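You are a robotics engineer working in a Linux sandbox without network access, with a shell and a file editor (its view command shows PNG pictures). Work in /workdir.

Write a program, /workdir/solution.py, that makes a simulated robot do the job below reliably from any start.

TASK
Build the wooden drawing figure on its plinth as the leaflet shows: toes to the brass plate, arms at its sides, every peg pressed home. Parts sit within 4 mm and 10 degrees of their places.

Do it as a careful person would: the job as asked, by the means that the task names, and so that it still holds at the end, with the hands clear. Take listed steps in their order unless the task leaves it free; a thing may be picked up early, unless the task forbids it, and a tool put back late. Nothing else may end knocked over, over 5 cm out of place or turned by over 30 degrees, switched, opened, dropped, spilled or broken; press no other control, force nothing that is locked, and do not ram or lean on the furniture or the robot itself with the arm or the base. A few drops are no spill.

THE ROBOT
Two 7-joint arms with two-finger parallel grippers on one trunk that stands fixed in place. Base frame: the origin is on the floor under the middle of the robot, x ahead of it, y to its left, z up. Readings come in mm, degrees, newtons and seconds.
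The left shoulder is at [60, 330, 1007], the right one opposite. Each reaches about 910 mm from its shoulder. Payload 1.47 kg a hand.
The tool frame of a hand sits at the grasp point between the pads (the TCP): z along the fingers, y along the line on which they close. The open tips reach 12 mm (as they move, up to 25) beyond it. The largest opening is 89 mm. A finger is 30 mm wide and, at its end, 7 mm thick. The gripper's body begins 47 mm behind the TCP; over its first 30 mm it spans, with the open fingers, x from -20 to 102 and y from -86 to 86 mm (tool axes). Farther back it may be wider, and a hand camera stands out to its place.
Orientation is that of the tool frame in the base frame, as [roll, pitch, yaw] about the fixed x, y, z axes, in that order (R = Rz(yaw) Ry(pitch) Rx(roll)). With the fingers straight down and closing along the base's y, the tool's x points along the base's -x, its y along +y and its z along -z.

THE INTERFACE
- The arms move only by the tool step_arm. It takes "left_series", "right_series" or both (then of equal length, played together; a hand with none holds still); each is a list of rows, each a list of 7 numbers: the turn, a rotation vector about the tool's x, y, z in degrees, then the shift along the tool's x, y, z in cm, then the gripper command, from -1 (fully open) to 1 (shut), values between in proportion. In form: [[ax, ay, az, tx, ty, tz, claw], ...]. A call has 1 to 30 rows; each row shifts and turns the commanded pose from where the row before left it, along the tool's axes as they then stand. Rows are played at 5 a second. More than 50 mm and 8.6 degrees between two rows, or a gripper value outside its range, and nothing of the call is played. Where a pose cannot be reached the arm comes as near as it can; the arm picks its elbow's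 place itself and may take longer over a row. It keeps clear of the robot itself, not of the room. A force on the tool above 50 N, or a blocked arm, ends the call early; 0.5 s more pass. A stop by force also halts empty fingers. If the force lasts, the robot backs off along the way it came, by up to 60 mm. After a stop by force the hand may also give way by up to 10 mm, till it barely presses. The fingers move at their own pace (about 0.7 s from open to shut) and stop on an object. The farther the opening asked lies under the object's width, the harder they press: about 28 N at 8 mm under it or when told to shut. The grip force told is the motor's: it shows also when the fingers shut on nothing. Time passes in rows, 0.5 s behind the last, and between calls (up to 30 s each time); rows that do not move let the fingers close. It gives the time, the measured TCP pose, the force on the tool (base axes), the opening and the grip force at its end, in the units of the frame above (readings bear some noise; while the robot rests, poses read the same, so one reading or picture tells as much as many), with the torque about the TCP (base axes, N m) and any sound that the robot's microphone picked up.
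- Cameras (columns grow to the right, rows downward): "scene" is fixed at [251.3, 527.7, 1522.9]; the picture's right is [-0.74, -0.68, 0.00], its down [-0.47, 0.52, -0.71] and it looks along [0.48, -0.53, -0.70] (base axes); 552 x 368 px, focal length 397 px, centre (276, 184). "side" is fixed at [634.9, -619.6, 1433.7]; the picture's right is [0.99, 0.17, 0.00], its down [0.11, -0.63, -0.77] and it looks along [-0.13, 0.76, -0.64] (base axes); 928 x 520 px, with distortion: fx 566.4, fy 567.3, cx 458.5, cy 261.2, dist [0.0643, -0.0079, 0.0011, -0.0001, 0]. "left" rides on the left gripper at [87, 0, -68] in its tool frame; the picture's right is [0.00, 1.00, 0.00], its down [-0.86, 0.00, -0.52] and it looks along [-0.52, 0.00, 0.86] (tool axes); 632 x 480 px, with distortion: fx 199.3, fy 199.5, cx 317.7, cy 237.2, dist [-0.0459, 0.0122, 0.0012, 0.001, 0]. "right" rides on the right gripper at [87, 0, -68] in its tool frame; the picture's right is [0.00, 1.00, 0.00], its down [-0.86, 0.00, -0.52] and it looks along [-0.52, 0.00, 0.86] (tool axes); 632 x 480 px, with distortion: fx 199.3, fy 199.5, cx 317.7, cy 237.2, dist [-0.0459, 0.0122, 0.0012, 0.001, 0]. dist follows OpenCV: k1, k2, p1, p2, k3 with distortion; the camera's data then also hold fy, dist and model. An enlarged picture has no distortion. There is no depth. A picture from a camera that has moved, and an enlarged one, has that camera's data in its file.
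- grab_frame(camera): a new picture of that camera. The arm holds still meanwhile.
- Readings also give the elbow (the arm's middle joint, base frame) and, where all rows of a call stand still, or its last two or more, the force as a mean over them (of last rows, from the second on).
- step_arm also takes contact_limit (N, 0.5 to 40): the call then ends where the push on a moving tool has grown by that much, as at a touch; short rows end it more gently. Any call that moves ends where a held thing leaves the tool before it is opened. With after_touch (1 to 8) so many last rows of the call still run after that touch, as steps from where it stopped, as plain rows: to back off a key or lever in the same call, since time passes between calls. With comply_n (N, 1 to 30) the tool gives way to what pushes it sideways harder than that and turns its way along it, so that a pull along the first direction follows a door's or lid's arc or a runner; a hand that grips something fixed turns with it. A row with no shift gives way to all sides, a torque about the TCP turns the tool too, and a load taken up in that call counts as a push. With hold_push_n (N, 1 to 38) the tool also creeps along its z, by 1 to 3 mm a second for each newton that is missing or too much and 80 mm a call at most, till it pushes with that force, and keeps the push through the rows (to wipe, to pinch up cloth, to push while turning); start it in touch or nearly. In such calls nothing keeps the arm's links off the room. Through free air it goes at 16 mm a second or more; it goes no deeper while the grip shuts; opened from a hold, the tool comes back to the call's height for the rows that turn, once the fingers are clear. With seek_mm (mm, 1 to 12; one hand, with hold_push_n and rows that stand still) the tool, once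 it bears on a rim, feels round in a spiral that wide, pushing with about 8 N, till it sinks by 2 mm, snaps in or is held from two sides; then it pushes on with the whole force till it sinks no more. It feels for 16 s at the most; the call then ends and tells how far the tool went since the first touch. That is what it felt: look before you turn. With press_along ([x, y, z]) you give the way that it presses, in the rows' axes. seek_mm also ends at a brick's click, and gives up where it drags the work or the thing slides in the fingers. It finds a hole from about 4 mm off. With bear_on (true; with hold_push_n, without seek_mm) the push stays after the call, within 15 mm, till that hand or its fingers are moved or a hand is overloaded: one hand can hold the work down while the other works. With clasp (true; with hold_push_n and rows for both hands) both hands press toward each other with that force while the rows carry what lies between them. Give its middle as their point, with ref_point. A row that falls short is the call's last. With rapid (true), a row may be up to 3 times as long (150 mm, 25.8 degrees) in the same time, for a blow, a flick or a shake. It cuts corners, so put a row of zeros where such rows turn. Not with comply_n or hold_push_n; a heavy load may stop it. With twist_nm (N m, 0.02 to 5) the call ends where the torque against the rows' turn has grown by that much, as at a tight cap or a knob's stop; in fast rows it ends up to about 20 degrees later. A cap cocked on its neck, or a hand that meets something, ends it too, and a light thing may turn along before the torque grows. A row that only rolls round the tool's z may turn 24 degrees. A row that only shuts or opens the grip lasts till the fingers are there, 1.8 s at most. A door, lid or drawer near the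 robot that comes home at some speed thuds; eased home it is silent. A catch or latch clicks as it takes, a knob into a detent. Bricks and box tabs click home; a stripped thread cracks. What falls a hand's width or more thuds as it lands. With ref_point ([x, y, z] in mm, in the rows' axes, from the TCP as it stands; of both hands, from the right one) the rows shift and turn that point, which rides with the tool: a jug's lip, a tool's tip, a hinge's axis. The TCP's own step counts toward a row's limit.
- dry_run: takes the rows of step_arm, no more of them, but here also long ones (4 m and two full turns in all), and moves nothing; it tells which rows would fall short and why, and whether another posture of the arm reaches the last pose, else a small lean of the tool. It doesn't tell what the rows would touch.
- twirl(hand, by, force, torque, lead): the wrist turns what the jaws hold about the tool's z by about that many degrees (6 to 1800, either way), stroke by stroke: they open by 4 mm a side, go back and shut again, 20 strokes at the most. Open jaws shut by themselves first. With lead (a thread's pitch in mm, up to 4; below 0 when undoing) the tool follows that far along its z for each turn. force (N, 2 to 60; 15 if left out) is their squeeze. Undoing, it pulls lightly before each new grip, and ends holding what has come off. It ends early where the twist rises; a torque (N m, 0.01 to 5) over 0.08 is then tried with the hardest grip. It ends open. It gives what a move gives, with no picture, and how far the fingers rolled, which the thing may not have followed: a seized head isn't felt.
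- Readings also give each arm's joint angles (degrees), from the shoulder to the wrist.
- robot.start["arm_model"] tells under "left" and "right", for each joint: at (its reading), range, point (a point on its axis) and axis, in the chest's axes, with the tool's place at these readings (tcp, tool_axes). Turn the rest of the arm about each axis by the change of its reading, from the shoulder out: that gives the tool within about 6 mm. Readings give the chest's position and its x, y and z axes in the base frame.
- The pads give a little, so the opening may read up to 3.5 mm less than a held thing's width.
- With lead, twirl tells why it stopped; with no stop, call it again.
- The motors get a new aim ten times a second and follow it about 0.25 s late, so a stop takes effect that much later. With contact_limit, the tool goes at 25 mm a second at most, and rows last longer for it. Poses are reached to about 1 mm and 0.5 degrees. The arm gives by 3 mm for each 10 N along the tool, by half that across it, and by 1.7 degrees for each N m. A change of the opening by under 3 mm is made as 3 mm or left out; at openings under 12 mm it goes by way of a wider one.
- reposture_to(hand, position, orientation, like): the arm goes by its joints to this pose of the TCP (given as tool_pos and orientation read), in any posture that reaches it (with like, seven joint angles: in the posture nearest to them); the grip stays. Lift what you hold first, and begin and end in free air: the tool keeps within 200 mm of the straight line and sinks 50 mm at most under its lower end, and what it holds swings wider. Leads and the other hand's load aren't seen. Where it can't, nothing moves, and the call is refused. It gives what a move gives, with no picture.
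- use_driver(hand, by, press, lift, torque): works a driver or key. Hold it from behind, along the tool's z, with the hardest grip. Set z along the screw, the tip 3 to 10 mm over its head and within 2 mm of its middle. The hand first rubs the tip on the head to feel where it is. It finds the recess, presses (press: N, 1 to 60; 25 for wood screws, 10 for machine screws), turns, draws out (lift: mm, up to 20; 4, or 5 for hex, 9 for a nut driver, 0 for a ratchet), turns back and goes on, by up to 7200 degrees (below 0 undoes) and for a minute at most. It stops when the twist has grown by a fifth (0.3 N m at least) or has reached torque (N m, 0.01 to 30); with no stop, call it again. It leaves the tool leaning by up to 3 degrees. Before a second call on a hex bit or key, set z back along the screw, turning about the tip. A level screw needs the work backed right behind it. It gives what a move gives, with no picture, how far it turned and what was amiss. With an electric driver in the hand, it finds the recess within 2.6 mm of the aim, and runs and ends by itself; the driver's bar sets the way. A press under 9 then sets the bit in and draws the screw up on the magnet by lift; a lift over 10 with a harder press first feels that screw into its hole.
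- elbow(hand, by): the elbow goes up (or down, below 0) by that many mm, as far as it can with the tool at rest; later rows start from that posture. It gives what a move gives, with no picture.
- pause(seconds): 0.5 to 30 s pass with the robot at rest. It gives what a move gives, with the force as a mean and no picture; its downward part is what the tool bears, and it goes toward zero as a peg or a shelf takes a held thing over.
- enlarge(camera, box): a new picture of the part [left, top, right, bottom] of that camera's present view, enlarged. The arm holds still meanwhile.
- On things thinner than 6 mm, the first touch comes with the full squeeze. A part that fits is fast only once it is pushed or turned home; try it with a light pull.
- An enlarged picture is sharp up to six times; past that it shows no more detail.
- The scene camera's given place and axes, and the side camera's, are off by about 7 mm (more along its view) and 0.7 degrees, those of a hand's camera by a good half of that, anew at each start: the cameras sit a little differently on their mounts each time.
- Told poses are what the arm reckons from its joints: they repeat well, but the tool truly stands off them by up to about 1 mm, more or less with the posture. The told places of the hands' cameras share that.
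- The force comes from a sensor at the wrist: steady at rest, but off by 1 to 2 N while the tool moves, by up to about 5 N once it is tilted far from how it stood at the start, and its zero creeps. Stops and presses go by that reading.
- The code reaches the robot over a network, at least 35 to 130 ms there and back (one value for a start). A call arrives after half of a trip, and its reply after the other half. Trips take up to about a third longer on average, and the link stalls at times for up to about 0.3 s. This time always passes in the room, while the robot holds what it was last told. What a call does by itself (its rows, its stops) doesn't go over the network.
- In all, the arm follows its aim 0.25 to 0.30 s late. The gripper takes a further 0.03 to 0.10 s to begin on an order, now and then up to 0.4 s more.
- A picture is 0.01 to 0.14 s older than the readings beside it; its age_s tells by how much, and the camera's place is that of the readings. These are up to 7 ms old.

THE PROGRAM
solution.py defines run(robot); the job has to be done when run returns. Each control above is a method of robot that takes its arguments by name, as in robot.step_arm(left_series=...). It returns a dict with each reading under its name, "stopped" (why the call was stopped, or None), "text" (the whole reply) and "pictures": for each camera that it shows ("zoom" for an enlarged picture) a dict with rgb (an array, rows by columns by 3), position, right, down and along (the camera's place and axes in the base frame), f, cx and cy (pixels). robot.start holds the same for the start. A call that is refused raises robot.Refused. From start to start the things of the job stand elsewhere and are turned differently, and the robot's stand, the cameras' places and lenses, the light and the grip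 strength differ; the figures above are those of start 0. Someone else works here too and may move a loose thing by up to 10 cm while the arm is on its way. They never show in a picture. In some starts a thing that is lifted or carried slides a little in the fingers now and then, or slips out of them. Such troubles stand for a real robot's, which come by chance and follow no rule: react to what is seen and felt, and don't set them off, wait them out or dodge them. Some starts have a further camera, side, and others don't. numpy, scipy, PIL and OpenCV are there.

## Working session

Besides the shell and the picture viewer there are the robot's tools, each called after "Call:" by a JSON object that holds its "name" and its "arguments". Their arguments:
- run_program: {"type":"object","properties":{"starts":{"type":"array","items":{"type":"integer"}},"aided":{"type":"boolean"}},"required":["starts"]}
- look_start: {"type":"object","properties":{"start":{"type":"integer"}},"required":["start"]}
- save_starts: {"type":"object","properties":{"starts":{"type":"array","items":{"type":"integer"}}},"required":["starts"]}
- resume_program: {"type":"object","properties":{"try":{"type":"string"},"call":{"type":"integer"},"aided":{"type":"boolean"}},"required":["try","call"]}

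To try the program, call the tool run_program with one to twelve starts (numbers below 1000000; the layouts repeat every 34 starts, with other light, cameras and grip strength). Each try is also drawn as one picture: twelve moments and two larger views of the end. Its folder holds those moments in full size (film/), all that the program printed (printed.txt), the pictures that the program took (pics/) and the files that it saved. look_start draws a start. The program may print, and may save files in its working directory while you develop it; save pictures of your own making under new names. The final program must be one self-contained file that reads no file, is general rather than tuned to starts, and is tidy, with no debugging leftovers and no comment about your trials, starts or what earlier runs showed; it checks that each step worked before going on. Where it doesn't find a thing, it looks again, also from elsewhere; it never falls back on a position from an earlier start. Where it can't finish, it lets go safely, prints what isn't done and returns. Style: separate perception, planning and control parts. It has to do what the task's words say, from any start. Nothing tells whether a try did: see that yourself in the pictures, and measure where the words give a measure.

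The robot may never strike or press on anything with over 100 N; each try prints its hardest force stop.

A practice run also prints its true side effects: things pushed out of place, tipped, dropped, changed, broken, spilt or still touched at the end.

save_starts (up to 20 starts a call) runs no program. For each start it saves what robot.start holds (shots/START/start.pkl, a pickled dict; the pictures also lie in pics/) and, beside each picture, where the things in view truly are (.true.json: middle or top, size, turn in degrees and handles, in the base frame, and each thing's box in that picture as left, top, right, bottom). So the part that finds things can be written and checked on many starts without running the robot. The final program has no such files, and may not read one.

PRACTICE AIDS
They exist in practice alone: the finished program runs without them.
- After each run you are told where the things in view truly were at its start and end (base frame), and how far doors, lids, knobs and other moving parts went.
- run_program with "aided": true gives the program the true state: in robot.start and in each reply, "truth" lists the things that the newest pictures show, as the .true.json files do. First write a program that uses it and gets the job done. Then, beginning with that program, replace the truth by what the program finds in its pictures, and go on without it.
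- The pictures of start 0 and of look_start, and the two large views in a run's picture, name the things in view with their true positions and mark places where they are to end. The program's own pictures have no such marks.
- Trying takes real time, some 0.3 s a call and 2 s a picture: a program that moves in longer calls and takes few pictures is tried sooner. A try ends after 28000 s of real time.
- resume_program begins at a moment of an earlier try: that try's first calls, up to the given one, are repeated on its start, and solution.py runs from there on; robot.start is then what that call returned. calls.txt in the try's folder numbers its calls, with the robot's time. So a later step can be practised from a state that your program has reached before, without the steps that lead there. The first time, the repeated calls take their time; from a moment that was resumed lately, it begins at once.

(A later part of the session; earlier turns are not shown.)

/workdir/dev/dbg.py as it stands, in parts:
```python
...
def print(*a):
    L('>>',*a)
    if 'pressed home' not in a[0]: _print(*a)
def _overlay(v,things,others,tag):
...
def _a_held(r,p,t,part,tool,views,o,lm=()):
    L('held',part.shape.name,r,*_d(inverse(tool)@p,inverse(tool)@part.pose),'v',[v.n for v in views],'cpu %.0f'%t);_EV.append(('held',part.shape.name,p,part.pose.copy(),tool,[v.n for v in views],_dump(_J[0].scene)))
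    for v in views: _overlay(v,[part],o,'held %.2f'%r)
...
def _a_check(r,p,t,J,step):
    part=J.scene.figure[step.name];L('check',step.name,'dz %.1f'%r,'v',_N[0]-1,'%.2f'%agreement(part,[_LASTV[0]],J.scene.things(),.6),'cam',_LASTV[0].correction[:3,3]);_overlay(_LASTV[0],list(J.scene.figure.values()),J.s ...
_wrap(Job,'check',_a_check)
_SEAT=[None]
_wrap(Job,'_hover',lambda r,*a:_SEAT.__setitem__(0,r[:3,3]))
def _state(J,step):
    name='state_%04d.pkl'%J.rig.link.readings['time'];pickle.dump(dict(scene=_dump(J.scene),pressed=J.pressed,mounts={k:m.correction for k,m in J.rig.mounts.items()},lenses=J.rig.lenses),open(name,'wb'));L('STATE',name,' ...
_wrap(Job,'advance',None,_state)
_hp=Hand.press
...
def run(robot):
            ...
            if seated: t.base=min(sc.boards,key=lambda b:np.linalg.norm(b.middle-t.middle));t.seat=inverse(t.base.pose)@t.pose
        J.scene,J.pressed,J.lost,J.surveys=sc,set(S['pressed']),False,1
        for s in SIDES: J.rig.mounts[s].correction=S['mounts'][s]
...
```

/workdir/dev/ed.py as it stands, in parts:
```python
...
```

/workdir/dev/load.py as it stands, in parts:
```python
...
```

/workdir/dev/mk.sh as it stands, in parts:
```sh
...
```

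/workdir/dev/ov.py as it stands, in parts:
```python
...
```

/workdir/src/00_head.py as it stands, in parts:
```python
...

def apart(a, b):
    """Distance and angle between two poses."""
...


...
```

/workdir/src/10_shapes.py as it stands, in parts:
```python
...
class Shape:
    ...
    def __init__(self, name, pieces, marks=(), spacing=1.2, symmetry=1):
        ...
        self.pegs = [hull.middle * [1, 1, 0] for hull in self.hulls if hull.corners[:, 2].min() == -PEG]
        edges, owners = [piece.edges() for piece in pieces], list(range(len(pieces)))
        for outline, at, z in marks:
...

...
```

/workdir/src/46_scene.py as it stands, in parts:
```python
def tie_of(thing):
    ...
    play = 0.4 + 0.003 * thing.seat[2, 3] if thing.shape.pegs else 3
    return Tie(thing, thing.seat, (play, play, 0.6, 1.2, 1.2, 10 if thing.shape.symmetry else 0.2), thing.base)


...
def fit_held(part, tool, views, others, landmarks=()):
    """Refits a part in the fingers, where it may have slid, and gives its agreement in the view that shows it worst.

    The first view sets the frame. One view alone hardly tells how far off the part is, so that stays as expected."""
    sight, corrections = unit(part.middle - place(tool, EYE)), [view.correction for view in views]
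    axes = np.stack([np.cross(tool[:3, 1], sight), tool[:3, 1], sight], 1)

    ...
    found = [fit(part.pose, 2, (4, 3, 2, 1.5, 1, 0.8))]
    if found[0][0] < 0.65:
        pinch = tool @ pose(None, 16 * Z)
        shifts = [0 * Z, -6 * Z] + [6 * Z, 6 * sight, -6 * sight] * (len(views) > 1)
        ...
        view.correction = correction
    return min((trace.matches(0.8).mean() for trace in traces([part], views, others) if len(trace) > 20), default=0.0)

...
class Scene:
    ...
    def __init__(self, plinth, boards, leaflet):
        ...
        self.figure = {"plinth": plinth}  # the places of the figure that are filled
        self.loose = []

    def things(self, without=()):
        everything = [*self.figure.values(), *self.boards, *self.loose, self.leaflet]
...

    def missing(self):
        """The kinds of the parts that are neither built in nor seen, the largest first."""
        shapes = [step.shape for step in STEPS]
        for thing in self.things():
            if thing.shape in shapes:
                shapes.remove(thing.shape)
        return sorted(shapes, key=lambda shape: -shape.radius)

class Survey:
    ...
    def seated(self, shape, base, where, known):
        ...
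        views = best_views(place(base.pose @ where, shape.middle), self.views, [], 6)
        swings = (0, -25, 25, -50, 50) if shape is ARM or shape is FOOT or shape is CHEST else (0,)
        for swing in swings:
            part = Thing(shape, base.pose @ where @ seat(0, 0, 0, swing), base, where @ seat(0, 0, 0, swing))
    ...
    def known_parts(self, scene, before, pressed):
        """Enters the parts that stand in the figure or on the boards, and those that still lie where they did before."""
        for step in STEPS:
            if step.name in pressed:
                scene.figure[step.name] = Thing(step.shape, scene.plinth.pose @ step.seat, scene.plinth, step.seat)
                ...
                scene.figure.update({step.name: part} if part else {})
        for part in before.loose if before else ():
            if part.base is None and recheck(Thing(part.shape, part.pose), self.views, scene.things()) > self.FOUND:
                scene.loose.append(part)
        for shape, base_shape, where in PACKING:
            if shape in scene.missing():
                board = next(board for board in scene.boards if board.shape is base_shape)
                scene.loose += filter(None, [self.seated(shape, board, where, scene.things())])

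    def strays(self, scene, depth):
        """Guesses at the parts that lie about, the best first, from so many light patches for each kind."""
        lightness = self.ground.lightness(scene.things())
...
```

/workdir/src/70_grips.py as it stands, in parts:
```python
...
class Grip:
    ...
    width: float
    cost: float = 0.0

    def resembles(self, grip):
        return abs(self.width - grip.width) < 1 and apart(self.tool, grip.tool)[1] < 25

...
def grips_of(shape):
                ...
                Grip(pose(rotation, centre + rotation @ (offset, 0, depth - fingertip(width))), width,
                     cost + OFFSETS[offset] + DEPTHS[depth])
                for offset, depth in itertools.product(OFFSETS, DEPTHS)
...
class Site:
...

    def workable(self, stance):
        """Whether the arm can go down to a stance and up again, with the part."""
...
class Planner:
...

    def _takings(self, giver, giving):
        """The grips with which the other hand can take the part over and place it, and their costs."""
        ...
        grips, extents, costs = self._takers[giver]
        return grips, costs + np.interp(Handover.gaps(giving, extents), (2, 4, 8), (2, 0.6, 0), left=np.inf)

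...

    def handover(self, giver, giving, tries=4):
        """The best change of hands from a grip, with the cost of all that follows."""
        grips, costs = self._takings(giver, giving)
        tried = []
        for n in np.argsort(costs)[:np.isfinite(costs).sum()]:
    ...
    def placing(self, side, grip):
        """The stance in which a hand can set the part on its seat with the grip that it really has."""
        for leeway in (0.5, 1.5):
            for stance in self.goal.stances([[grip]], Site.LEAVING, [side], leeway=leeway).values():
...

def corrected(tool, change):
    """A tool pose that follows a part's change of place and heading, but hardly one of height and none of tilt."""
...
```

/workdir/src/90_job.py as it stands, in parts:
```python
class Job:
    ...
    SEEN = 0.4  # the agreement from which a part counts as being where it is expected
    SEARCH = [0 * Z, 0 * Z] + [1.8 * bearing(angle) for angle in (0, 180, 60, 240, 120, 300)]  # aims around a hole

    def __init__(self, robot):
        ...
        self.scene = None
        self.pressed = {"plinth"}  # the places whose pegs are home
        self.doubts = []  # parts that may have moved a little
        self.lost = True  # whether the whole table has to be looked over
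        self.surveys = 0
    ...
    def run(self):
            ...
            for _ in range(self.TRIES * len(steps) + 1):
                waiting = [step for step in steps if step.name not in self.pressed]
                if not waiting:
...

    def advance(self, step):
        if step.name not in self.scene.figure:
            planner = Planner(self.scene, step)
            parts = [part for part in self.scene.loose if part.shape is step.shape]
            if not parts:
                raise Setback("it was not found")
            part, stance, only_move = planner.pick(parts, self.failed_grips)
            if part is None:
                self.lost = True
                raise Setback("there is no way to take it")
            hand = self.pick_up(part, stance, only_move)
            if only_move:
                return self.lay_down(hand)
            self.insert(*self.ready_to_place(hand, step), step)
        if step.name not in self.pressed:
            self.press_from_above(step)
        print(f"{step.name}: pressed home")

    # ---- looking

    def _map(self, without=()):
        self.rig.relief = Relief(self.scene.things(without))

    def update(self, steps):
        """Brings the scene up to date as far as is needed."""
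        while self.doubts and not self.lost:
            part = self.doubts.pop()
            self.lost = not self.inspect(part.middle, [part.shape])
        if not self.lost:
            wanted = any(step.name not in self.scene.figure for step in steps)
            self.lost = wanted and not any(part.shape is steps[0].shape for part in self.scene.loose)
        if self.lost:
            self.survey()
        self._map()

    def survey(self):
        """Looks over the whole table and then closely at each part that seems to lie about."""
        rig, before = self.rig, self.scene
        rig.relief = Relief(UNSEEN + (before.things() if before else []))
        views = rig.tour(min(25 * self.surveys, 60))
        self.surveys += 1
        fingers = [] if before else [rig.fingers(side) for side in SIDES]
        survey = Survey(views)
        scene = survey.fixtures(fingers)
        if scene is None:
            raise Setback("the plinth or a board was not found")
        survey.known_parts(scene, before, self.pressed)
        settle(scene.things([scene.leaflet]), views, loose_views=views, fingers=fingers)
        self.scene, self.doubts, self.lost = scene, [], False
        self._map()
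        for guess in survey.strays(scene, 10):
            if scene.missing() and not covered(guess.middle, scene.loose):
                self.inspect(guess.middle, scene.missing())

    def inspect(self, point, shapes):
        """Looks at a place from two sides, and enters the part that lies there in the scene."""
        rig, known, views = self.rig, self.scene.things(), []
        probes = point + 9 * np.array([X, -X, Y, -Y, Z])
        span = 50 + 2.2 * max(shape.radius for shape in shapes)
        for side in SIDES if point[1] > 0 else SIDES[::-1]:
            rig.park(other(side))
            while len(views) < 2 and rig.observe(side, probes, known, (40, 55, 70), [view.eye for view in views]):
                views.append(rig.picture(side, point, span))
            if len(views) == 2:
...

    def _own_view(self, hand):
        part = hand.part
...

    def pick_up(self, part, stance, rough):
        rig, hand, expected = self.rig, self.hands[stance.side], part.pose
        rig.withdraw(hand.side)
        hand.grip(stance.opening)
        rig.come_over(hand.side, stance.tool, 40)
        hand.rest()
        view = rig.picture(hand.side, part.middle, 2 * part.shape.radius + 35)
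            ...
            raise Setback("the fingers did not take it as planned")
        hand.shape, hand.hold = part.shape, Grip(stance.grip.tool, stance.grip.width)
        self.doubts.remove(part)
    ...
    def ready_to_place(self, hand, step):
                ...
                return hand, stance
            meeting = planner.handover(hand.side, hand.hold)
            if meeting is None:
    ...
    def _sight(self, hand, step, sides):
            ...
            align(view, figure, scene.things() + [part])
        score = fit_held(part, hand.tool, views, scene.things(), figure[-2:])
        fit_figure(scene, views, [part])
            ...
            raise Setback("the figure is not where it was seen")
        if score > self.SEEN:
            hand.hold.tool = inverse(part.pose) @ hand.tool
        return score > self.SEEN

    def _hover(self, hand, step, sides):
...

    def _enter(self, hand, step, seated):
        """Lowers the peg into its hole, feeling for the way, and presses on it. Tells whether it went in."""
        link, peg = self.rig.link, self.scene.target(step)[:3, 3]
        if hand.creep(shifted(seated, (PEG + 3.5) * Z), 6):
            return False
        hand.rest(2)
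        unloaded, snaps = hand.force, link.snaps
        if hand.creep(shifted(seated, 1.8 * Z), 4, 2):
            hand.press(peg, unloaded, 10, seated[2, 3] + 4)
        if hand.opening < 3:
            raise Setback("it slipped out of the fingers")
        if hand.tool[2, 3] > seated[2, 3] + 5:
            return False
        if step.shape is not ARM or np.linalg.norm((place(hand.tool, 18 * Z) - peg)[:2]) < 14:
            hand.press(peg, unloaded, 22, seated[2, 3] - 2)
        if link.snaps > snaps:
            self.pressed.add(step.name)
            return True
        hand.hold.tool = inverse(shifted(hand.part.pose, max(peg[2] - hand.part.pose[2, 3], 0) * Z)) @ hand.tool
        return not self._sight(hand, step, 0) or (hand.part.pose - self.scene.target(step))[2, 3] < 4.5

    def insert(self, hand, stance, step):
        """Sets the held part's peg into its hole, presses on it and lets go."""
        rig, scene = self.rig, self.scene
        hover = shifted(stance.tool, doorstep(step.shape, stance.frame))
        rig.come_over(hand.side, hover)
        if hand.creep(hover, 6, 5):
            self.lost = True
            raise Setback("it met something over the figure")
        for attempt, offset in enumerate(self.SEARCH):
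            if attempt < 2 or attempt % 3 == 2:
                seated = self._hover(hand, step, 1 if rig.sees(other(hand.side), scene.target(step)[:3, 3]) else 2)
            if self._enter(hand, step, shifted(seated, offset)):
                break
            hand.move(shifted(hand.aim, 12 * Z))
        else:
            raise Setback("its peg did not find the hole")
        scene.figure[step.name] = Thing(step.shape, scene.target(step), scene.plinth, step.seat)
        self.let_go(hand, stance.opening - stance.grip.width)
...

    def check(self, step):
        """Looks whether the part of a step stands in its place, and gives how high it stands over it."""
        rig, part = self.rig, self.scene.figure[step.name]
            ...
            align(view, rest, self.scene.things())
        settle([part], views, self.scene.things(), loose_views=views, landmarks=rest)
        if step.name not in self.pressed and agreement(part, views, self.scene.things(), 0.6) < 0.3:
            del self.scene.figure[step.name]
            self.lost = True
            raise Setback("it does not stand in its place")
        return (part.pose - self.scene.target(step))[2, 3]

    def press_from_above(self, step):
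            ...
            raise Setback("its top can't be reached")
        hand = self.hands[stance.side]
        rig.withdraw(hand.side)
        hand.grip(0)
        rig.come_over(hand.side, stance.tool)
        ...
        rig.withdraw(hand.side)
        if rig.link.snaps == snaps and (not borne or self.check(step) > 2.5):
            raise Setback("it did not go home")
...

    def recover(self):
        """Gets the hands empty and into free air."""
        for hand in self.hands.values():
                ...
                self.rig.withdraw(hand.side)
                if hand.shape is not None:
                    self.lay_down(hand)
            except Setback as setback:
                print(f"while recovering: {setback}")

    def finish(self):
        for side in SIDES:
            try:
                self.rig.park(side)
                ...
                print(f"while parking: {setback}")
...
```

View /tmp/o1.png

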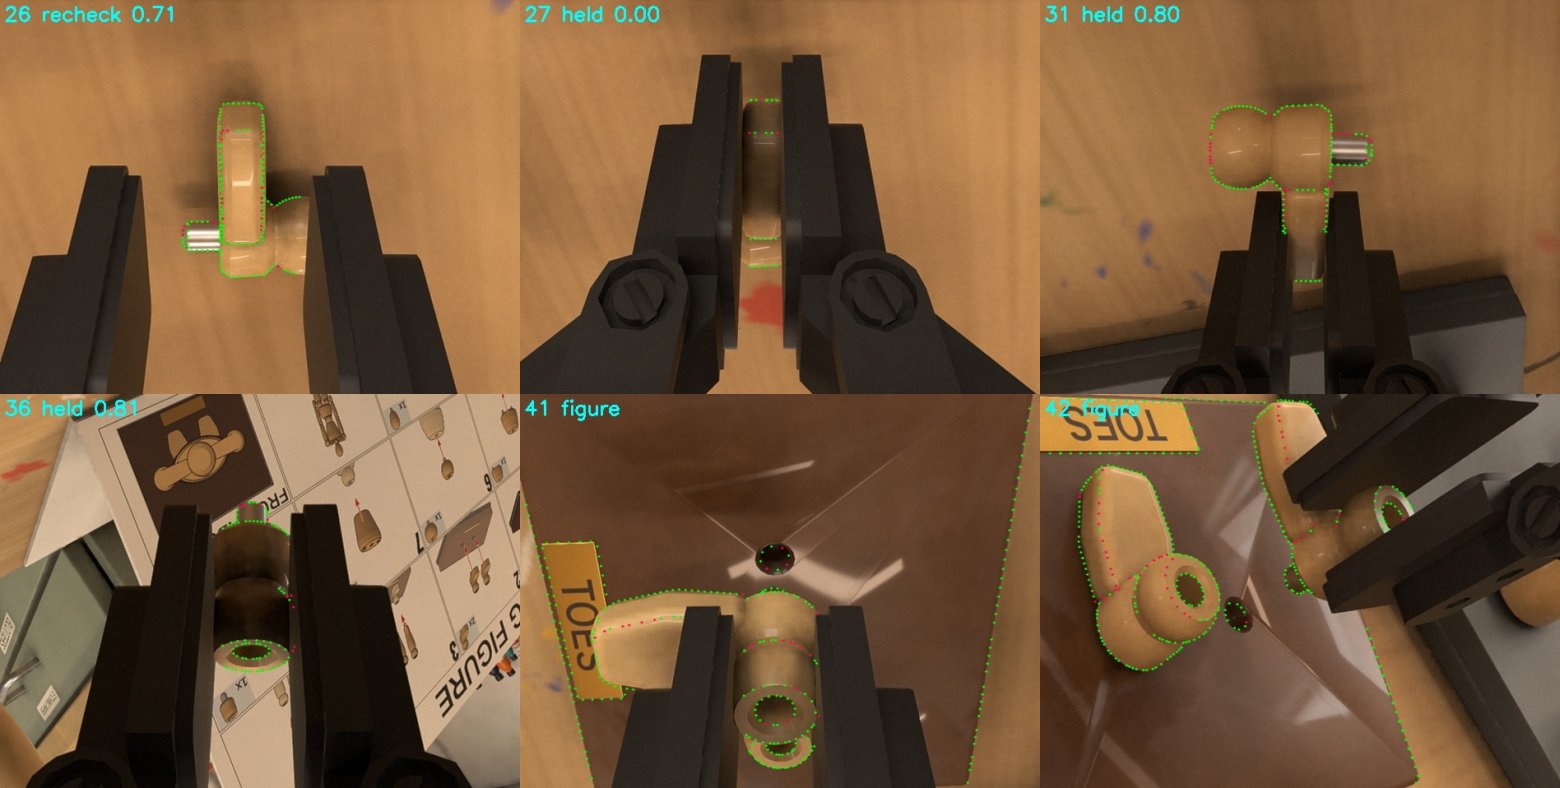

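```bash
cd /workdir; cat > dev/p4.py <<'EOF'
exec(open('/workdir/dev/load.py').read())
np.set_printoptions(precision=1)
def case(run,n,step,width):
    d,mounts,view=rundump(run);e=[e for e in d['events'] if e[0]=='held' and n in e[5]][0];sc=undump(e[6]);side=d['views'][n]['cam']
    P=Planner(sc,[s for s in STEPS if s.name==step][0]);g=Grip(inverse(e[3])@e[4],width);g0=Grip(inverse(e[2])@e[4],width)
    print(run,n,side,'figure',list(sc.figure),'placings',len(P.placings));print(g0.tool[:3].T,g.tool[:3].T)
    for gg in (g0,g):
        print('placing',P.placing(side,gg) is not None,[len(P.goal.stances([[gg]],Site.LEAVING,[side],leeway=l)) for l in (0,.5,1.5,2.5,4)])
        G,c=P._takings(side,gg);print('takings',np.isfinite(c).sum(),np.sort(c)[:5]);t=time.time();h=P.handover(side,gg);print(h and h.cost,time.time()-t)
    return P,g0,g,side
if __name__=='__main__':
    case('031_start3',36,'right foot',16.1);case('031_start26',45,'left foot',8.3)
EOF
python3 dev/p4.py
```

```text
031_start3 36 right figure ['plinth', 'left foot'] placings 155
[[ 0.   1.  -0.3]
 [ 1.   0.  -0. ]
 [ 0.  -0.3 -1. ]
 [-0.  14.8 33.4]] [[-0.   1.  -0.3]
 [ 1.   0.  -0. ]
 [-0.  -0.3 -1. ]
 [ 1.3 14.7 33.6]]
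placing True [1, 1, 1, 1, 1]
takings 0 [inf inf inf inf inf]
None 0.0006954669952392578
placing False [0, 0, 0, 1, 1]
takings 0 [inf inf inf inf inf]
None 0.0005424022674560547
031_start26 45 left figure ['plinth', 'right foot'] placings 68
[[ -0.   -1.   -0. ]
 [ -0.    0.    1. ]
 [ -1.    0.    0. ]
 [ 19.6 -29.    4.5]] [[  0.1  -1.    0. ]
 [ -0.    0.    1. ]
 [ -1.   -0.1  -0. ]
 [ 21.1 -27.9   4.7]]
placing False [0, 0, 0, 0, 0]
takings 4 [11.2 11.2 11.6 11.6  inf]
0.7482265189590049 0.12967896461486816
placing False [0, 0, 0, 0, 0]
takings 0 [inf inf inf inf inf]
None 0.0004248619079589844
```

```bash
cd /workdir; cat > /tmp/e.py <<'EOF'
exec(open('/workdir/dev/ed.py').read())
# --- planning
sub(GRIPS,'''    def _takings(self, giver, giving):''','''    def _takings(self, giver, giving, leeway=0.0):''')
sub(GRIPS,"np.interp(Handover.gaps(giving, extents), (2, 4, 8), (2, 0.6, 0), left=np.inf)","np.interp(Handover.gaps(giving, extents), (3 - leeway, 5, 8), (2, 0.6, 0), left=np.inf)")
sub(GRIPS,'''    def handover(self, giver, giving, tries=4):
        """The best change of hands from a grip, with the cost of all that follows."""
        grips, costs = self._takings(giver, giving)
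''','''    def handover(self, giver, giving, leeway=0.0, tries=4):
        """The best change of hands from a grip."""
        grips, costs = self._takings(giver, giving, leeway)
''')
sub(GRIPS,"for leeway in (0.5, 1.5):","for leeway in (0.5, 1.5, 2.5):")
sub(GRIPS,'''def corrected(tool, change):''','''def twisting(scene, part):
    """The best stance to turn a part of the figure about its peg: with pads that don't just pinch a ball."""
    families = [family for family in grips_of(part.shape) if part.shape is not FOOT or place(family[0].tool, 18 * Z)[1] < -8]
    site = Site(part.shape, part.pose, scene.things([part]))
    stances = sorted(site.stances(families, Site.TAKING, leeway=0.5).values(), key=lambda stance: stance.cost + stance.grip.cost)
    return next((stance for stance in stances if site.spaces[stance.side].posture(stance.tool, None, 40)[0] is not None), None)


def poking(scene, part):
    """The best stance to press on the top of a part of the figure with the shut fingertips."""
    site = Site(part.shape, part.pose, scene.things([part]))
    stances = site.stances(pokes(top_of(part.shape) + 1.5 * Z), {0: 0}, exact=True, leeway=1.0)
    return site.best(stances)


def corrected(tool, change):''')
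between(GRIPS,'def twisting','def poking','''def twisting(scene, part):
    """The best stance to turn a part of the figure about its peg; a foot is taken by its toes."""
    families = [family for family in grips_of(part.shape) if part.shape is not FOOT or family[0].pinch[1] < -10]
    site = Site(part.shape, part.pose, scene.things([part]))
    return site.best(site.stances(families, Site.TAKING, leeway=0.5))


''')
sub(GRIPS,'''    def workable(self, stance):''','''    def best(self, stances):
        """The cheapest of some stances to which the arm can go down."""
        ranked = sorted(stances.values(), key=lambda stance: stance.cost + stance.grip.cost)
        return next((stance for stance in ranked if self.spaces[stance.side].posture(stance.tool, None, 40)[0] is not None), None)

    def workable(self, stance):''')
sub(GRIPS,'''    cost: float = 0.0

    def resembles''','''    cost: float = 0.0
    pinch: tuple = None  # the point of the part that is between the pads

    def resembles''')
sub(GRIPS,"cost + OFFSETS[offset] + DEPTHS[depth])","cost + OFFSETS[offset] + DEPTHS[depth], centre)")
# --- perception
sub(SCENE,'''gives its agreement in the view that shows it worst.

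    The first''','''gives its agreement in the view that shows it worst.

    That is None where all the views show too little of it. The first''')
sub(SCENE,"sets the frame. One view alone hardly tells how far off the part is, so that stays as expected.","sets the frame.\n    One view alone hardly tells how far off the part is, so that stays as expected.")
sub(SCENE,"if len(trace) > 20), default=0.0)","if len(trace) > 20), default=None)")
sub(SCENE,"    if found[0][0] < 0.65:\n","    if found[0][0] < 0.65 and any(len(trace) > 20 for trace in traces([part], views, others)):\n")
sub(SCENE,'''        self.loose = []
''','''        self.loose = []
        self.held = []  # the kinds of the parts that are in the hands
''')
sub(SCENE,'''        for thing in self.things():
            if thing.shape in shapes:
                shapes.remove(thing.shape)
''','''        for shape in [thing.shape for thing in self.things()] + self.held:
            if shape in shapes:
                shapes.remove(shape)
''')
# --- job
between(JOB,'    def advance','    # ---- looking','''    def advance(self, step):
        if step.name not in self.scene.figure:
            hand = next((hand for hand in self.hands.values() if hand.shape is step.shape), None) or self.fetch(step)
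            if hand is None:
                return
            self.insert(*self.ready_to_place(hand, step), step)
        self.align(step)
        if step.name not in self.pressed:
            self.press_from_above(step)
        self.done.add(step.name)

    def fetch(self, step):
        """Gives the hand that has picked up a part for a step; None where the part was only laid into the open."""
        parts = [part for part in self.scene.loose if part.shape is step.shape]
        if not parts:
            raise Setback("it was not found")
        part, stance, only_move = Planner(self.scene, step).pick(parts, self.failed_grips)
        if part is None:
            self.lost = True
            raise Setback("there is no way to take it")
        hand = self.pick_up(part, stance, only_move)
        return self.lay_down(hand) if only_move else hand

''')
sub(JOB,'''        self.pressed = {"plinth"}  # the places whose pegs are home
''','''        self.pressed = {"plinth"}  # the places whose pegs are home
        self.done = set()  # those that have passed their check, too
''')
sub(JOB,"waiting = [step for step in steps if step.name not in self.pressed]","waiting = [step for step in steps if step.name not in self.done]")
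sub(JOB,"undone = [step.name for step in STEPS if step.name not in self.pressed]","undone = [step.name for step in STEPS if step.name not in self.done]")
between(JOB,'    def update','    def _own_view','''    def update(self, steps):
        """Brings the scene up to date as far as is needed."""
        while self.doubts and not self.lost:
            part = self.doubts.pop()
            self.lost = not self.inspect(part, [part.shape])
        if not self.lost:
            at_hand = [part.shape for part in self.scene.loose] + [hand.shape for hand in self.hands.values()]
            self.lost = steps[0].shape not in at_hand and any(step.name not in self.scene.figure for step in steps)
        if self.lost:
            self.survey()
        self._map()

    def survey(self):
        """Looks over the whole table and then closely at each part that seems to lie about."""
        rig, before = self.rig, self.scene
        rig.relief = Relief(UNSEEN + (before.things() if before else []))
        views = rig.tour(min(25 * self.surveys, 60))
        self.surveys += 1
        fingers = [] if before else [rig.fingers(side) for side in SIDES]
        survey = Survey(views)
        scene = survey.fixtures(fingers)
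        if scene is None:
            raise Setback("the plinth or a board was not found")
        scene.held = [hand.shape for hand in self.hands.values()]
        unconfirmed = survey.known_parts(scene, before, self.pressed)
        settle(scene.things([scene.leaflet]), views, loose_views=views, fingers=fingers)
        guesses = unconfirmed + self.doubts + survey.strays(scene, min(5 + 5 * self.surveys, 30))
        self.scene, self.doubts, self.lost = scene, [], False
        self._map()
        for guess in guesses:
            if scene.missing() and not covered(guess.middle, scene.things()):
                self.inspect(guess, scene.missing())

    def inspect(self, guess, shapes):
        """Looks from two sides at a place where a part may lie, and enters the part that is there in the scene."""
        rig, known, point, views = self.rig, self.scene.things(), guess.middle, []
        probes = point + 9 * np.array([X, -X, Y, -Y, Z])
        span = 50 + 2.2 * max(shape.radius for shape in shapes)
        for side in SIDES if point[1] > 0 else SIDES[::-1]:
            rig.park(other(side))
            while len(views) < 2 and rig.observe(side, probes, known, (40, 55, 70), [view.eye for view in views]):
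                views.append(rig.picture(side, point, span))
            if len(views) == 2:
                break
        score, part = max((match_near(shape, point, views, known, True, [guess.pose] * (shape is guess.shape))
                           for shape in set(shapes)), key=lambda pair: pair[0])
        if score < 0.6 or any(overlap(part, thing) > 3 for thing in known):
            return False
        self.scene.loose.append(part)
        self._map()
        return True

    def measure_hold(self, hand, views):
        """Finds how the part really sits in the fingers."""
        part = hand.part
        if hand.opening < 3:
            raise Setback("it slipped out of the fingers")
        score = fit_held(part, hand.tool, views, self.scene.things())
        if not (hand.holds(hand.hold.width) if score is None else score > self.SEEN):
            raise Setback("it does not show in the fingers")
        hand.hold.tool = inverse(part.pose) @ hand.tool

''')
between(JOB,'    def pick_up','        hand.shape, hand.hold = part.shape','''    def _approach(self, part, stance):
        """Brings the open hand over a part and looks at it. Gives the tool pose for taking it; None if it is not there."""
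        rig, hand, expected = self.rig, self.hands[stance.side], part.pose
        rig.withdraw(hand.side)
        hand.grip(stance.opening)
        rig.come_over(hand.side, stance.tool, 40)
        hand.rest()
        score = recheck(part, [rig.picture(hand.side, part.middle, 2 * part.shape.radius + 35)], self.scene.things())
        distance, angle = unlike(part.shape, part.pose, expected)
        return corrected(stance.tool, part.pose @ inverse(expected)) if score > self.SEEN and distance < 3.5 and angle < 10 else None

    @staticmethod
    def _close_on(hand, tool):
        hand.move(shifted(tool, (hand.aim[2, 3] - tool[2, 3]) * Z))
        if hand.creep(tool, 5):
            if hand.tool[2, 3] > tool[2, 3] + 2:
                raise Setback("the fingers met something on their way down")
            hand.glide(shifted(hand.aim, 1.5 * Z))
        hand.grip(0)

    def pick_up(self, part, stance, rough):
        rig, hand = self.rig, self.hands[stance.side]
        tool = self._approach(part, stance)
        self.scene.loose.remove(part)
        self.doubts.append(part)
        if tool is None:
            raise Setback("it is not where it was seen")
        self.failed_grips.append(stance.grip)
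        self._close_on(hand, tool)
        if not (hand.holds(stance.grip.width) or rough and hand.opening > 0.5 * stance.grip.width):
            hand.grip(stance.opening)
            raise Setback("the fingers did not take it as planned")
''')
sub(JOB,"meeting = planner.handover(hand.side, hand.hold)","meeting = planner.handover(hand.side, hand.hold, 2.2)")
sub(JOB,"score = fit_held(part, hand.tool, views, scene.things(), figure[-2:])","seen = (fit_held(part, hand.tool, views, scene.things(), figure[-2:]) or 0) > self.SEEN")
sub(JOB,'''        if score > self.SEEN:
            hand.hold.tool = inverse(part.pose) @ hand.tool
        return score > self.SEEN
''','''        if seen:
            hand.hold.tool = inverse(part.pose) @ hand.tool
        return seen
''')
sub(JOB,'''        rig.withdraw(hand.side)
        self.check(step)

''','''        rig.withdraw(hand.side)

''')
between(JOB,'''        return (part.pose - self.scene.target(step))[2, 3]''','''        hand = self.hands[stance.side]
        rig.withdraw(hand.side)
        hand.grip(0)''','''        target = self.scene.target(step)
        return (part.pose - target)[2, 3], unlike(step.shape, part.pose, target)[1] if step.shape.symmetry else 0.0

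    def align(self, step):
        """Checks the part of a step, and turns it on its peg if it stands askew."""
        if self.check(step)[1] < self.ASKEW:
            return
        part = self.scene.figure[step.name]
        stance = twisting(self.scene, part)
        tool = None if stance is None else self._approach(part, stance)
        if tool is None:
            raise Setback("it stands askew and can't be taken")
        hand = self.hands[stance.side]
        self._close_on(hand, tool)
        target = min(likenesses(step.shape, self.scene.target(step), part.pose), key=lambda frame: apart(frame, part.pose)[1])
        twist = pose(turn(Z, heading(target @ inverse(part.pose))), part.pose[:3, 3]) @ pose(None, -part.pose[:3, 3])
        hand.glide(twist @ hand.aim, 2, contact_limit=10)
        hand.grip(stance.opening)
        part.pose, part.seat = twist @ part.pose, step.seat
        self._map()
        self.rig.withdraw(hand.side)
        if self.check(step)[1] > self.ASKEW:
            raise Setback("it still stands askew")

    def press_from_above(self, step):
        """Presses a part home with the shut fingertips. One that does not snap has to bear the full force and sit flush."""
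        rig, scene, part = self.rig, self.scene, self.scene.figure[step.name]
        top, stance = top_of(step.shape), poking(scene, part)
        if stance is None:
            raise Setback("its top can't be reached")
''')
sub(JOB,"self.check(step) > 2.5","self.check(step)[0] > 2.5")
sub(JOB,'''and gives how high it stands over it."""''','''and gives by how much it is too high and askew."""''')
sub(JOB,'''    SEARCH =''','''    ASKEW = 6.0  # the angle from which a part is turned straight
    SEARCH =''')
sub(JOB,'''                if hand.shape is not None:
                    self.lay_down(hand)
''','''                if hand.shape is not None and (giving_up or not self.lost):
                    self.lay_down(hand)
''')
sub(JOB,'''    def recover(self):
        """Gets the hands empty and into free air."""''','''    def recover(self, giving_up=False):
        """Gets the hands into free air and empty; a part is kept while it is not known where there is room for it."""''')
sub(JOB,'''    def finish(self):
''','''    def finish(self):
        self.recover(giving_up=True)
''')
between(SCENE,'''        for part in before.loose if before''','''        for shape, base_shape''','''        lying = [part for part in before.loose if part.base is None] if before else []
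        scene.loose += [part for part in lying if recheck(Thing(part.shape, part.pose), self.views, scene.things()) > self.FOUND]
''')
sub(SCENE,'''where, scene.things())])

''','''where, scene.things())])
        return [part for part in lying if part not in scene.loose]

''')
sub(SCENE,'''and those that still lie where they did before."""''','''and those that still lie where they did before.

        Gives the parts that lay about before and do not show there now."""''')
sub(DBG,"L('check',step.name,'dz %.1f'%r,","L('check',step.name,'dz %.1f yaw %.1f'%r,")
sub(DBG,"    L('held',part.shape.name,r,","    r=r or 0.;L('held',part.shape.name,r,")
sub(DBG,"J.scene,J.pressed,J.lost,J.surveys=sc,set(S['pressed']),False,1","J.scene,J.pressed,J.lost,J.surveys=sc,set(S['pressed']),False,1;J.done=J.pressed-set(G.get('UNDO',()))")
sub(DBG,"_wrap(Job,'advance',None,_state)","_wrap(Job,'advance',lambda r,p,t,J,step:step.name in J.done and L('DONE',step.name),_state)")
sub(DBG,"    if 'pressed home' not in a[0]: _print(*a)","    _print(*a)")
EOF
python3 /tmp/e.py; grep -n "align" src/*.py; cat > /tmp/x.py <<'EOF'
RESUME="031_start3/state_0473.pkl"
EOF
ls runs/031_start3/state*; grep -n "STATE" runs/031_start3/log.txt | head -8; awk '$2>=376 && $2<=378' runs/031_start3/calls.txt
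```

```text
src/46_scene.py:64:def align(view, landmarks, others):
src/90_job.py:49:        self.align(step)
src/90_job.py:272:            align(view, figure, scene.things() + [part])
src/90_job.py:345:            align(view, rest, self.scene.things())
src/90_job.py:354:    def align(self, step):
runs/031_start3/state_0113.pkl
runs/031_start3/state_0176.pkl
runs/031_start3/state_0223.pkl
runs/031_start3/state_0260.pkl
runs/031_start3/state_0325.pkl
runs/031_start3/state_0377.pkl
runs/031_start3/state_0498.pkl
runs/031_start3/state_0624.pkl
runs/031_start3/state_0699.pkl
runs/031_start3/state_0782.pkl
runs/031_start3/state_0853.pkl
runs/031_start3/state_0921.pkl
runs/031_start3/state_0981.pkl
runs/031_start3/state_1037.pkl
runs/031_start3/state_1135.pkl
runs/031_start3/state_1255.pkl
runs/031_start3/state_1378.pkl
runs/031_start3/state_1474.pkl
runs/031_start3/state_1581.pkl
runs/031_start3/state_1659.pkl
runs/031_start3/state_1712.pkl
runs/031_start3/state_1778.pkl
7: 113 STATE state_0113.pkl 113.0 left foot
24: 176 STATE state_0176.pkl 176.2 right foot
32: 224 STATE state_0223.pkl 223.6 right foot
42: 260 STATE state_0260.pkl 260.5 right foot
62: 326 STATE state_0325.pkl 325.9 right foot
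79: 377 STATE state_0377.pkl 377.0 left shin
90: 498 STATE state_0498.pkl 498.0 left shin
108: 625 STATE state_0624.pkl 624.6 right shin
236 377.0 s step_arm
237 377.1 s enlarge
238 377.3 s enlarge
```

```bash
cd /workdir; cat > /tmp/e.py <<'EOF'
exec(open('/workdir/dev/ed.py').read())
sub(JOB,"self.align(step)","self.straighten(step)")
sub(JOB,"def align(self, step)","def straighten(self, step)")
sub(SCENE,'''def align(view''','''def fit_seated(part, views, others, landmarks):
    """Refits a part of the figure, which may have swung round on its peg, and gives its agreement."""
    covers, trials = [thing for thing in others if thing is not part], []
    for swing in (0, -14, 14, -28, 28) if part.shape.symmetry else (0,):
        spin, copies = seat(0, 0, 0, swing), [copy.copy(view) for view in views]
        trial = Thing(part.shape, part.pose @ spin, part.base, part.seat @ spin)
        settle([trial], copies, covers, loose_views=copies, landmarks=landmarks)
        trials.append((agreement(trial, copies, covers, 0.6), trial.pose))
    score, part.pose = max(trials, key=lambda trial: trial[0] + 0.04 * (trial is trials[0]))
    return score


def align(view''')
sub(JOB,'''        settle([part], views, self.scene.things(), loose_views=views, landmarks=rest)
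        if step.name not in self.pressed and agreement(part, views, self.scene.things(), 0.6) < 0.3:
''','''        if fit_seated(part, views, self.scene.things(), rest) < 0.3 and step.name not in self.pressed:
''')
EOF
python3 /tmp/e.py; cat > /tmp/x.py <<'EOF'
RESUME="031_start3/state_0377.pkl";UNDO=["left foot"]
STEPS_ALL=STEPS;_run=Job.run
def _r(J):
    _adv=Job.advance
    def adv(J,step):
        if step.shape is not FOOT: raise KeyboardInterrupt
        return _adv(J,step)
    Job.advance=adv
    try: _run(J)
    except KeyboardInterrupt: pass
Job.run=_r
EOF
dev/mk.sh /tmp/x.py
```

```text
(no output)
```

Call:
{"name": "resume_program", "arguments": {"try": "031_start3", "call": 238, "aided": true}}

```text
start 3: the program ran to its end; ended at 414 s after 26 calls; force stops 0; side effects: none; picture: runs/036_start3/film.png
truly, at the start (base frame, mm): figure plinth middle [603.0, 95.0, 749.0], turned 86.0 degrees; wooden pelvis middle [592.0, -55.0, 770.0], turned -74.0 degrees; wooden arm middle [658.0, -46.0, 840.0], turned 106.0 degrees; wooden arm middle [675.0, -103.0, 840.0], turned -74.0 degrees; wooden foot middle [556.0, 320.0, 764.0], turned -90.0 degrees; wooden shin middle [510.0, 358.0, 749.0], turned 166.0 degrees; wooden thigh middle [670.0, 320.0, 786.0], turned -90.0 degrees; wooden foot middle [697.0, 381.0, 749.0], turned 40.0 degrees; wooden shin middle [520.0, 194.0, 749.0], turned -155.0 degrees; wooden thigh middle [615.0, 240.0, 786.0], turned -90.0 degrees; waist ball middle [532.0, -56.0, 763.0], turned -74.0 degrees; wooden chest piece middle [616.0, -136.0, 784.0], turned -74.0 degrees; wooden neck middle [547.0, -109.0, 760.0], turned -74.0 degrees; wooden head middle [563.0, -162.0, 771.0], turned -74.0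 degrees; leg board middle [615.0, 280.0, 748.0], turned -90.0 degrees; trunk board middle [603.0, -93.0, 821.0], turned -74.0 degrees
truly, at the end (base frame, mm): figure plinth middle [606.0, 96.0, 749.0], turned 97.0 degrees; wooden pelvis middle [592.0, -55.0, 770.0], turned -74.0 degrees; wooden arm middle [658.0, -46.0, 840.0], turned 106.0 degrees; wooden arm middle [675.0, -103.0, 840.0], turned -74.0 degrees; wooden foot middle [615.0, 110.0, 765.0], turned 83.0 degrees; wooden shin middle [510.0, 358.0, 749.0], turned 166.0 degrees; wooden thigh middle [670.0, 320.0, 786.0], turned -90.0 degrees; wooden foot middle [619.0, 81.0, 765.0], turned 97.0 degrees; wooden shin middle [520.0, 194.0, 749.0], turned -155.0 degrees; wooden thigh middle [615.0, 240.0, 786.0], turned -90.0 degrees; waist ball middle [532.0, -56.0, 763.0], turned -74.0 degrees; wooden chest piece middle [616.0, -136.0, 784.0], turned -74.0 degrees; wooden neck middle [547.0, -109.0, 760.0], turned -74.0 degrees; wooden head middle [563.0, -162.0, 771.0], turned -74.0 degrees; leg board middle [615.0, 280.0, 748.0], turned -90.0 degrees; trunk board middle [603.0, -93.0, 821.0], turned -74.0 degrees
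```

```bash
cd /workdir; cat runs/036_start3/log.txt; python3 dev/ov.py 036 0 1 2 3 4 5
```

```text
 377 STATE state_0377.pkl 377.3 left foot
 377 check left foot dz 0.4 yaw 13.7 v 1 0.76 cam [-0.4  0.4  0.3]
 404 recheck foot 0.81 [-0.1 -0.2  0.1] [ 0.1 -0.1 -0.4] v 2
 408 creep left [ 0.2 -0.2  0.4] F [0.1 0.3 0.3] 
 410 shut left 38.30
 414 check left foot dz 0.9 yaw 2.1 v 3 0.72 cam [-1.   0.8 -1.3]
 414 DONE left foot
 414 real 163 cpu 4[ WARN:0@0.068] global loadsave.cpp:275 findDecoder imread_('/workdir/runs/036_start3/ov/000.jpg'): can't open/read file: check file path/integrity
[ WARN:0@0.080] global loadsave.cpp:275 findDecoder imread_('/workdir/runs/036_start3/ov/004.jpg'): can't open/read file: check file path/integrity
[ WARN:0@0.081] global loadsave.cpp:275 findDecoder imread_('/workdir/runs/036_start3/ov/005.jpg'): can't open/read file: check file path/integrity
```

View /tmp/o.png

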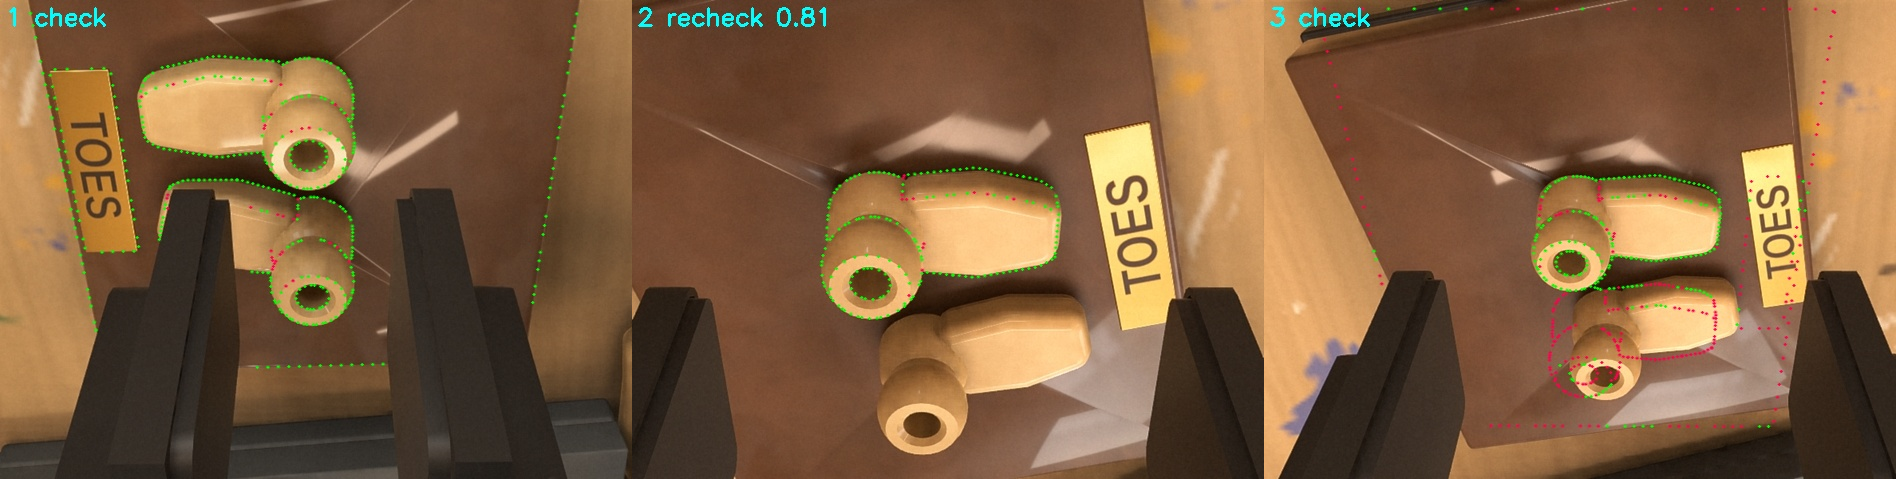

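```bash
cd /workdir; cat > /tmp/e.py <<'EOF'
exec(open('/workdir/dev/ed.py').read())
sub(SHAPES,'''        edges, owners = [piece''','''        self.swings = symmetry > 0 and len(self.pegs) < 2  # whether it can stand askew in its place
        edges, owners = [piece''')
sub(SCENE,"for swing in (0, -14, 14, -28, 28) if part.shape.symmetry else (0,):","for swing in (0, -14, 14, -28, 28) if part.shape.swings else (0,):")
sub(SCENE,'''        swings = (0, -25, 25, -50, 50) if shape is ARM or shape is FOOT or shape is CHEST else (0,)
        for swing in swings:''','''        for swing in (0, -25, 25, -50, 50) if shape.swings else (0,):''')
sub(SCENE,'''    return Tie(thing, thing.seat, (play, play, 0.6, 1.2, 1.2, 10 if thing.shape.symmetry else 0.2), thing.base)''',
'''    swing = 10 if thing.shape.swings or thing.shape.symmetry and thing.base.shape is not PLINTH else 0.5
    return Tie(thing, thing.seat, (play, play, 0.6, 1.2, 1.2, swing), thing.base)''')
sub(SCENE,'''    def missing(self):''','''    def expected(self, step):
        """The part of a step as it should stand."""
        return Thing(step.shape, self.target(step), self.plinth, step.seat)

    def askew(self, step, part):
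        """The angle by which a part in the place of a step has to be turned about its peg."""
        angles = [heading(self.target(step) @ inverse(frame)) for frame in likenesses(step.shape, part.pose, part.pose)]
        return min(angles, key=abs) if step.shape.swings else 0.0

    def missing(self):''')
sub(HEAD,'''def apart(a, b):''','''def swung(frame, centre, degrees):
    """A pose after a turn about the upright through a point."""
    return pose(turn(Z, degrees), centre) @ shifted(frame, -centre)


def apart(a, b):''')
between(JOB,'    def _enter','    def insert','''    def _enter(self, hand, step, seated):
        """Lowers the peg into its hole, feeling for the way, and presses on it. Tells whether it went in."""
        link, peg = self.rig.link, self.scene.target(step)[:3, 3]
        if hand.creep(shifted(seated, (PEG + 3.5) * Z), 6):
            return False
        hand.rest(2)
        unloaded, snaps = hand.force, link.snaps
        if hand.creep(shifted(seated, 2.5 * Z), 4, 2):
            hand.press(peg, unloaded, 6.5, seated[2, 3] + 4)
        if hand.opening < 3:
            raise Setback("it slipped out of the fingers")
        if hand.tool[2, 3] > seated[2, 3] + 5:
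            return False
        if step.shape.swings and link.snaps == snaps:
            self._square(hand, step)
        if step.shape is not ARM or np.linalg.norm((place(hand.tool, 18 * Z) - peg)[:2]) < 14:
            hand.press(peg, unloaded, 22, seated[2, 3] - 2)
        if link.snaps > snaps:
            self.pressed.add(step.name)
            return True
        hand.hold.tool = inverse(shifted(hand.part.pose, max(peg[2] - hand.part.pose[2, 3], 0) * Z)) @ hand.tool
        return not self._sight(hand, step, 0) or (hand.part.pose - self.scene.target(step))[2, 3] < 4.5

    def _square(self, hand, step):
        """Turns the held part on its peg till it faces as it should. It can't be turned once it has snapped in."""
        for _ in range(3):
            part = self.scene.expected(step)
            part.pose = shifted(part.pose, 2 * Z)
            angle = self.scene.askew(step, part) if self._view_seated(part) > self.SEEN else 0
            if abs(angle) < self.ASKEW / 2:
                return
            hand.glide(swung(hand.aim, part.pose[:3, 3], angle), 2, contact_limit=8)
            hand.hold.tool = inverse(swung(part.pose, part.pose[:3, 3], angle)) @ hand.tool

''')
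sub(JOB,"scene.figure[step.name] = Thing(step.shape, scene.target(step), scene.plinth, step.seat)","scene.figure[step.name] = scene.expected(step)")
between(JOB,'    def check(','    def press_from_above','''    def _view_seated(self, part):
        """Measures a part in its place against the rest of the figure, and gives its agreement."""
        rig, joint, things = self.rig, place(part.pose, 10 * Z), self.scene.things([part]) + [part]
        for side in SIDES:
            if not any(rig.sees(camera, joint) for camera in SIDES):
                rig.observe(side, joint + 15 * np.array([X, -X, Y, -Y]), things, (12, 25, 40))
        views = [rig.picture(side, joint, 100) for side in SIDES if rig.sees(side, joint)]
        rest = [thing for thing in self.scene.figure.values() if thing is not part]
        for view in views:
            align(view, rest, things)
        return fit_seated(part, views, things, rest)

    def check(self, step):
        """Looks whether the part of a step stands in its place, and gives how high it stands over it."""
        part = self.scene.figure[step.name]
        if self._view_seated(part) < 0.3 and step.name not in self.pressed:
            del self.scene.figure[step.name]
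            self.lost = True
            raise Setback("it does not stand in its place")
        return (part.pose - self.scene.target(step))[2, 3]

    def straighten(self, step):
        """Takes hold of a part that stands askew and is not yet pressed home, and turns it on its peg."""
        part = self.scene.figure[step.name]
        stance = twisting(self.scene, part)
        tool = None if stance is None else self._approach(part, stance)
        if tool is None:
            raise Setback("it stands askew and can't be taken")
        hand, peg, angle = self.hands[stance.side], part.pose[:3, 3], self.scene.askew(step, part)
        self._close_on(hand, tool)
        hand.glide(swung(hand.aim, peg, angle), 2, contact_limit=8)
        hand.grip(stance.opening)
        part.pose = swung(part.pose, peg, angle)
        self._map()
        self.rig.withdraw(hand.side)

''')
sub(JOB,"self.check(step)[0] > 2.5","self.check(step) > 2.5")
sub(JOB,'''        self.straighten(step)
        if step.name not in self.pressed:
            self.press_from_above(step)
        self.done.add(step.name)
''','''        self.check(step)
        if step.name in self.pressed:
            return
        if abs(self.scene.askew(step, self.scene.figure[step.name])) > self.ASKEW:
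            self.straighten(step)
        else:
            self.press_from_above(step)
''')
sub(JOB,'''        self.done = set()  # those that have passed their check, too
''','')
sub(JOB,"not in self.done]","not in self.pressed]",0)
sub(DBG,"L('check',step.name,'dz %.1f yaw %.1f'%r,","L('check',step.name,'dz %.1f yaw %.1f'%(r,J.scene.askew(step,part)),")
sub(DBG,";J.done=J.pressed-set(G.get('UNDO',()))","")
sub(DBG,"step.name in J.done and","step.name in J.pressed and")
sub(DBG,"_wrap(Job,'check',_a_check)","""_wrap(Job,'check',_a_check)
def _a_seat(r,p,t,part,views,o,lm):
    L('seated',part.shape.name,r,*_d(p,part.pose),'v',[v.n for v in views])
    for v in views: _overlay(v,[part]+lm,o,'seated %.2f'%r)
_wrap(G,'fit_seated',_a_seat,lambda part,*a:part.pose.copy())""")
EOF
python3 /tmp/e.py; dev/mk.sh; sed -n 20,60p src/90_job.py
```

```text
    def run(self):
        for shape in dict.fromkeys(step.shape for step in STEPS):
            steps, self.failed_grips = [step for step in STEPS if step.shape is shape], []
            for _ in range(self.TRIES * len(steps) + 1):
                waiting = [step for step in steps if step.name not in self.pressed]
                if not waiting:
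                    break
                try:
                    self.update(steps)
                    self.advance(max(waiting, key=self._urgency))
                except Setback as setback:
                    print(f"{shape.name}: {setback}")
                    self.recover()
            else:
                break
        self.finish()

    def _urgency(self, step):
        """Of two like steps, one that is begun comes first, then the one farther from the robot."""
        return step.name in self.scene.figure, self.scene.target(step)[0, 3]

    def advance(self, step):
        if step.name not in self.scene.figure:
            hand = next((hand for hand in self.hands.values() if hand.shape is step.shape), None) or self.fetch(step)
            if hand is None:
                return
            self.insert(*self.ready_to_place(hand, step), step)
        self.check(step)
        if step.name in self.pressed:
            return
        if abs(self.scene.askew(step, self.scene.figure[step.name])) > self.ASKEW:
            self.straighten(step)
        else:
            self.press_from_above(step)

    def fetch(self, step):
        """Gives the hand that has picked up a part for a step; None where the part was only laid into the open."""
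        parts = [part for part in self.scene.loose if part.shape is step.shape]
        if not parts:
            raise Setback("it was not found")
```

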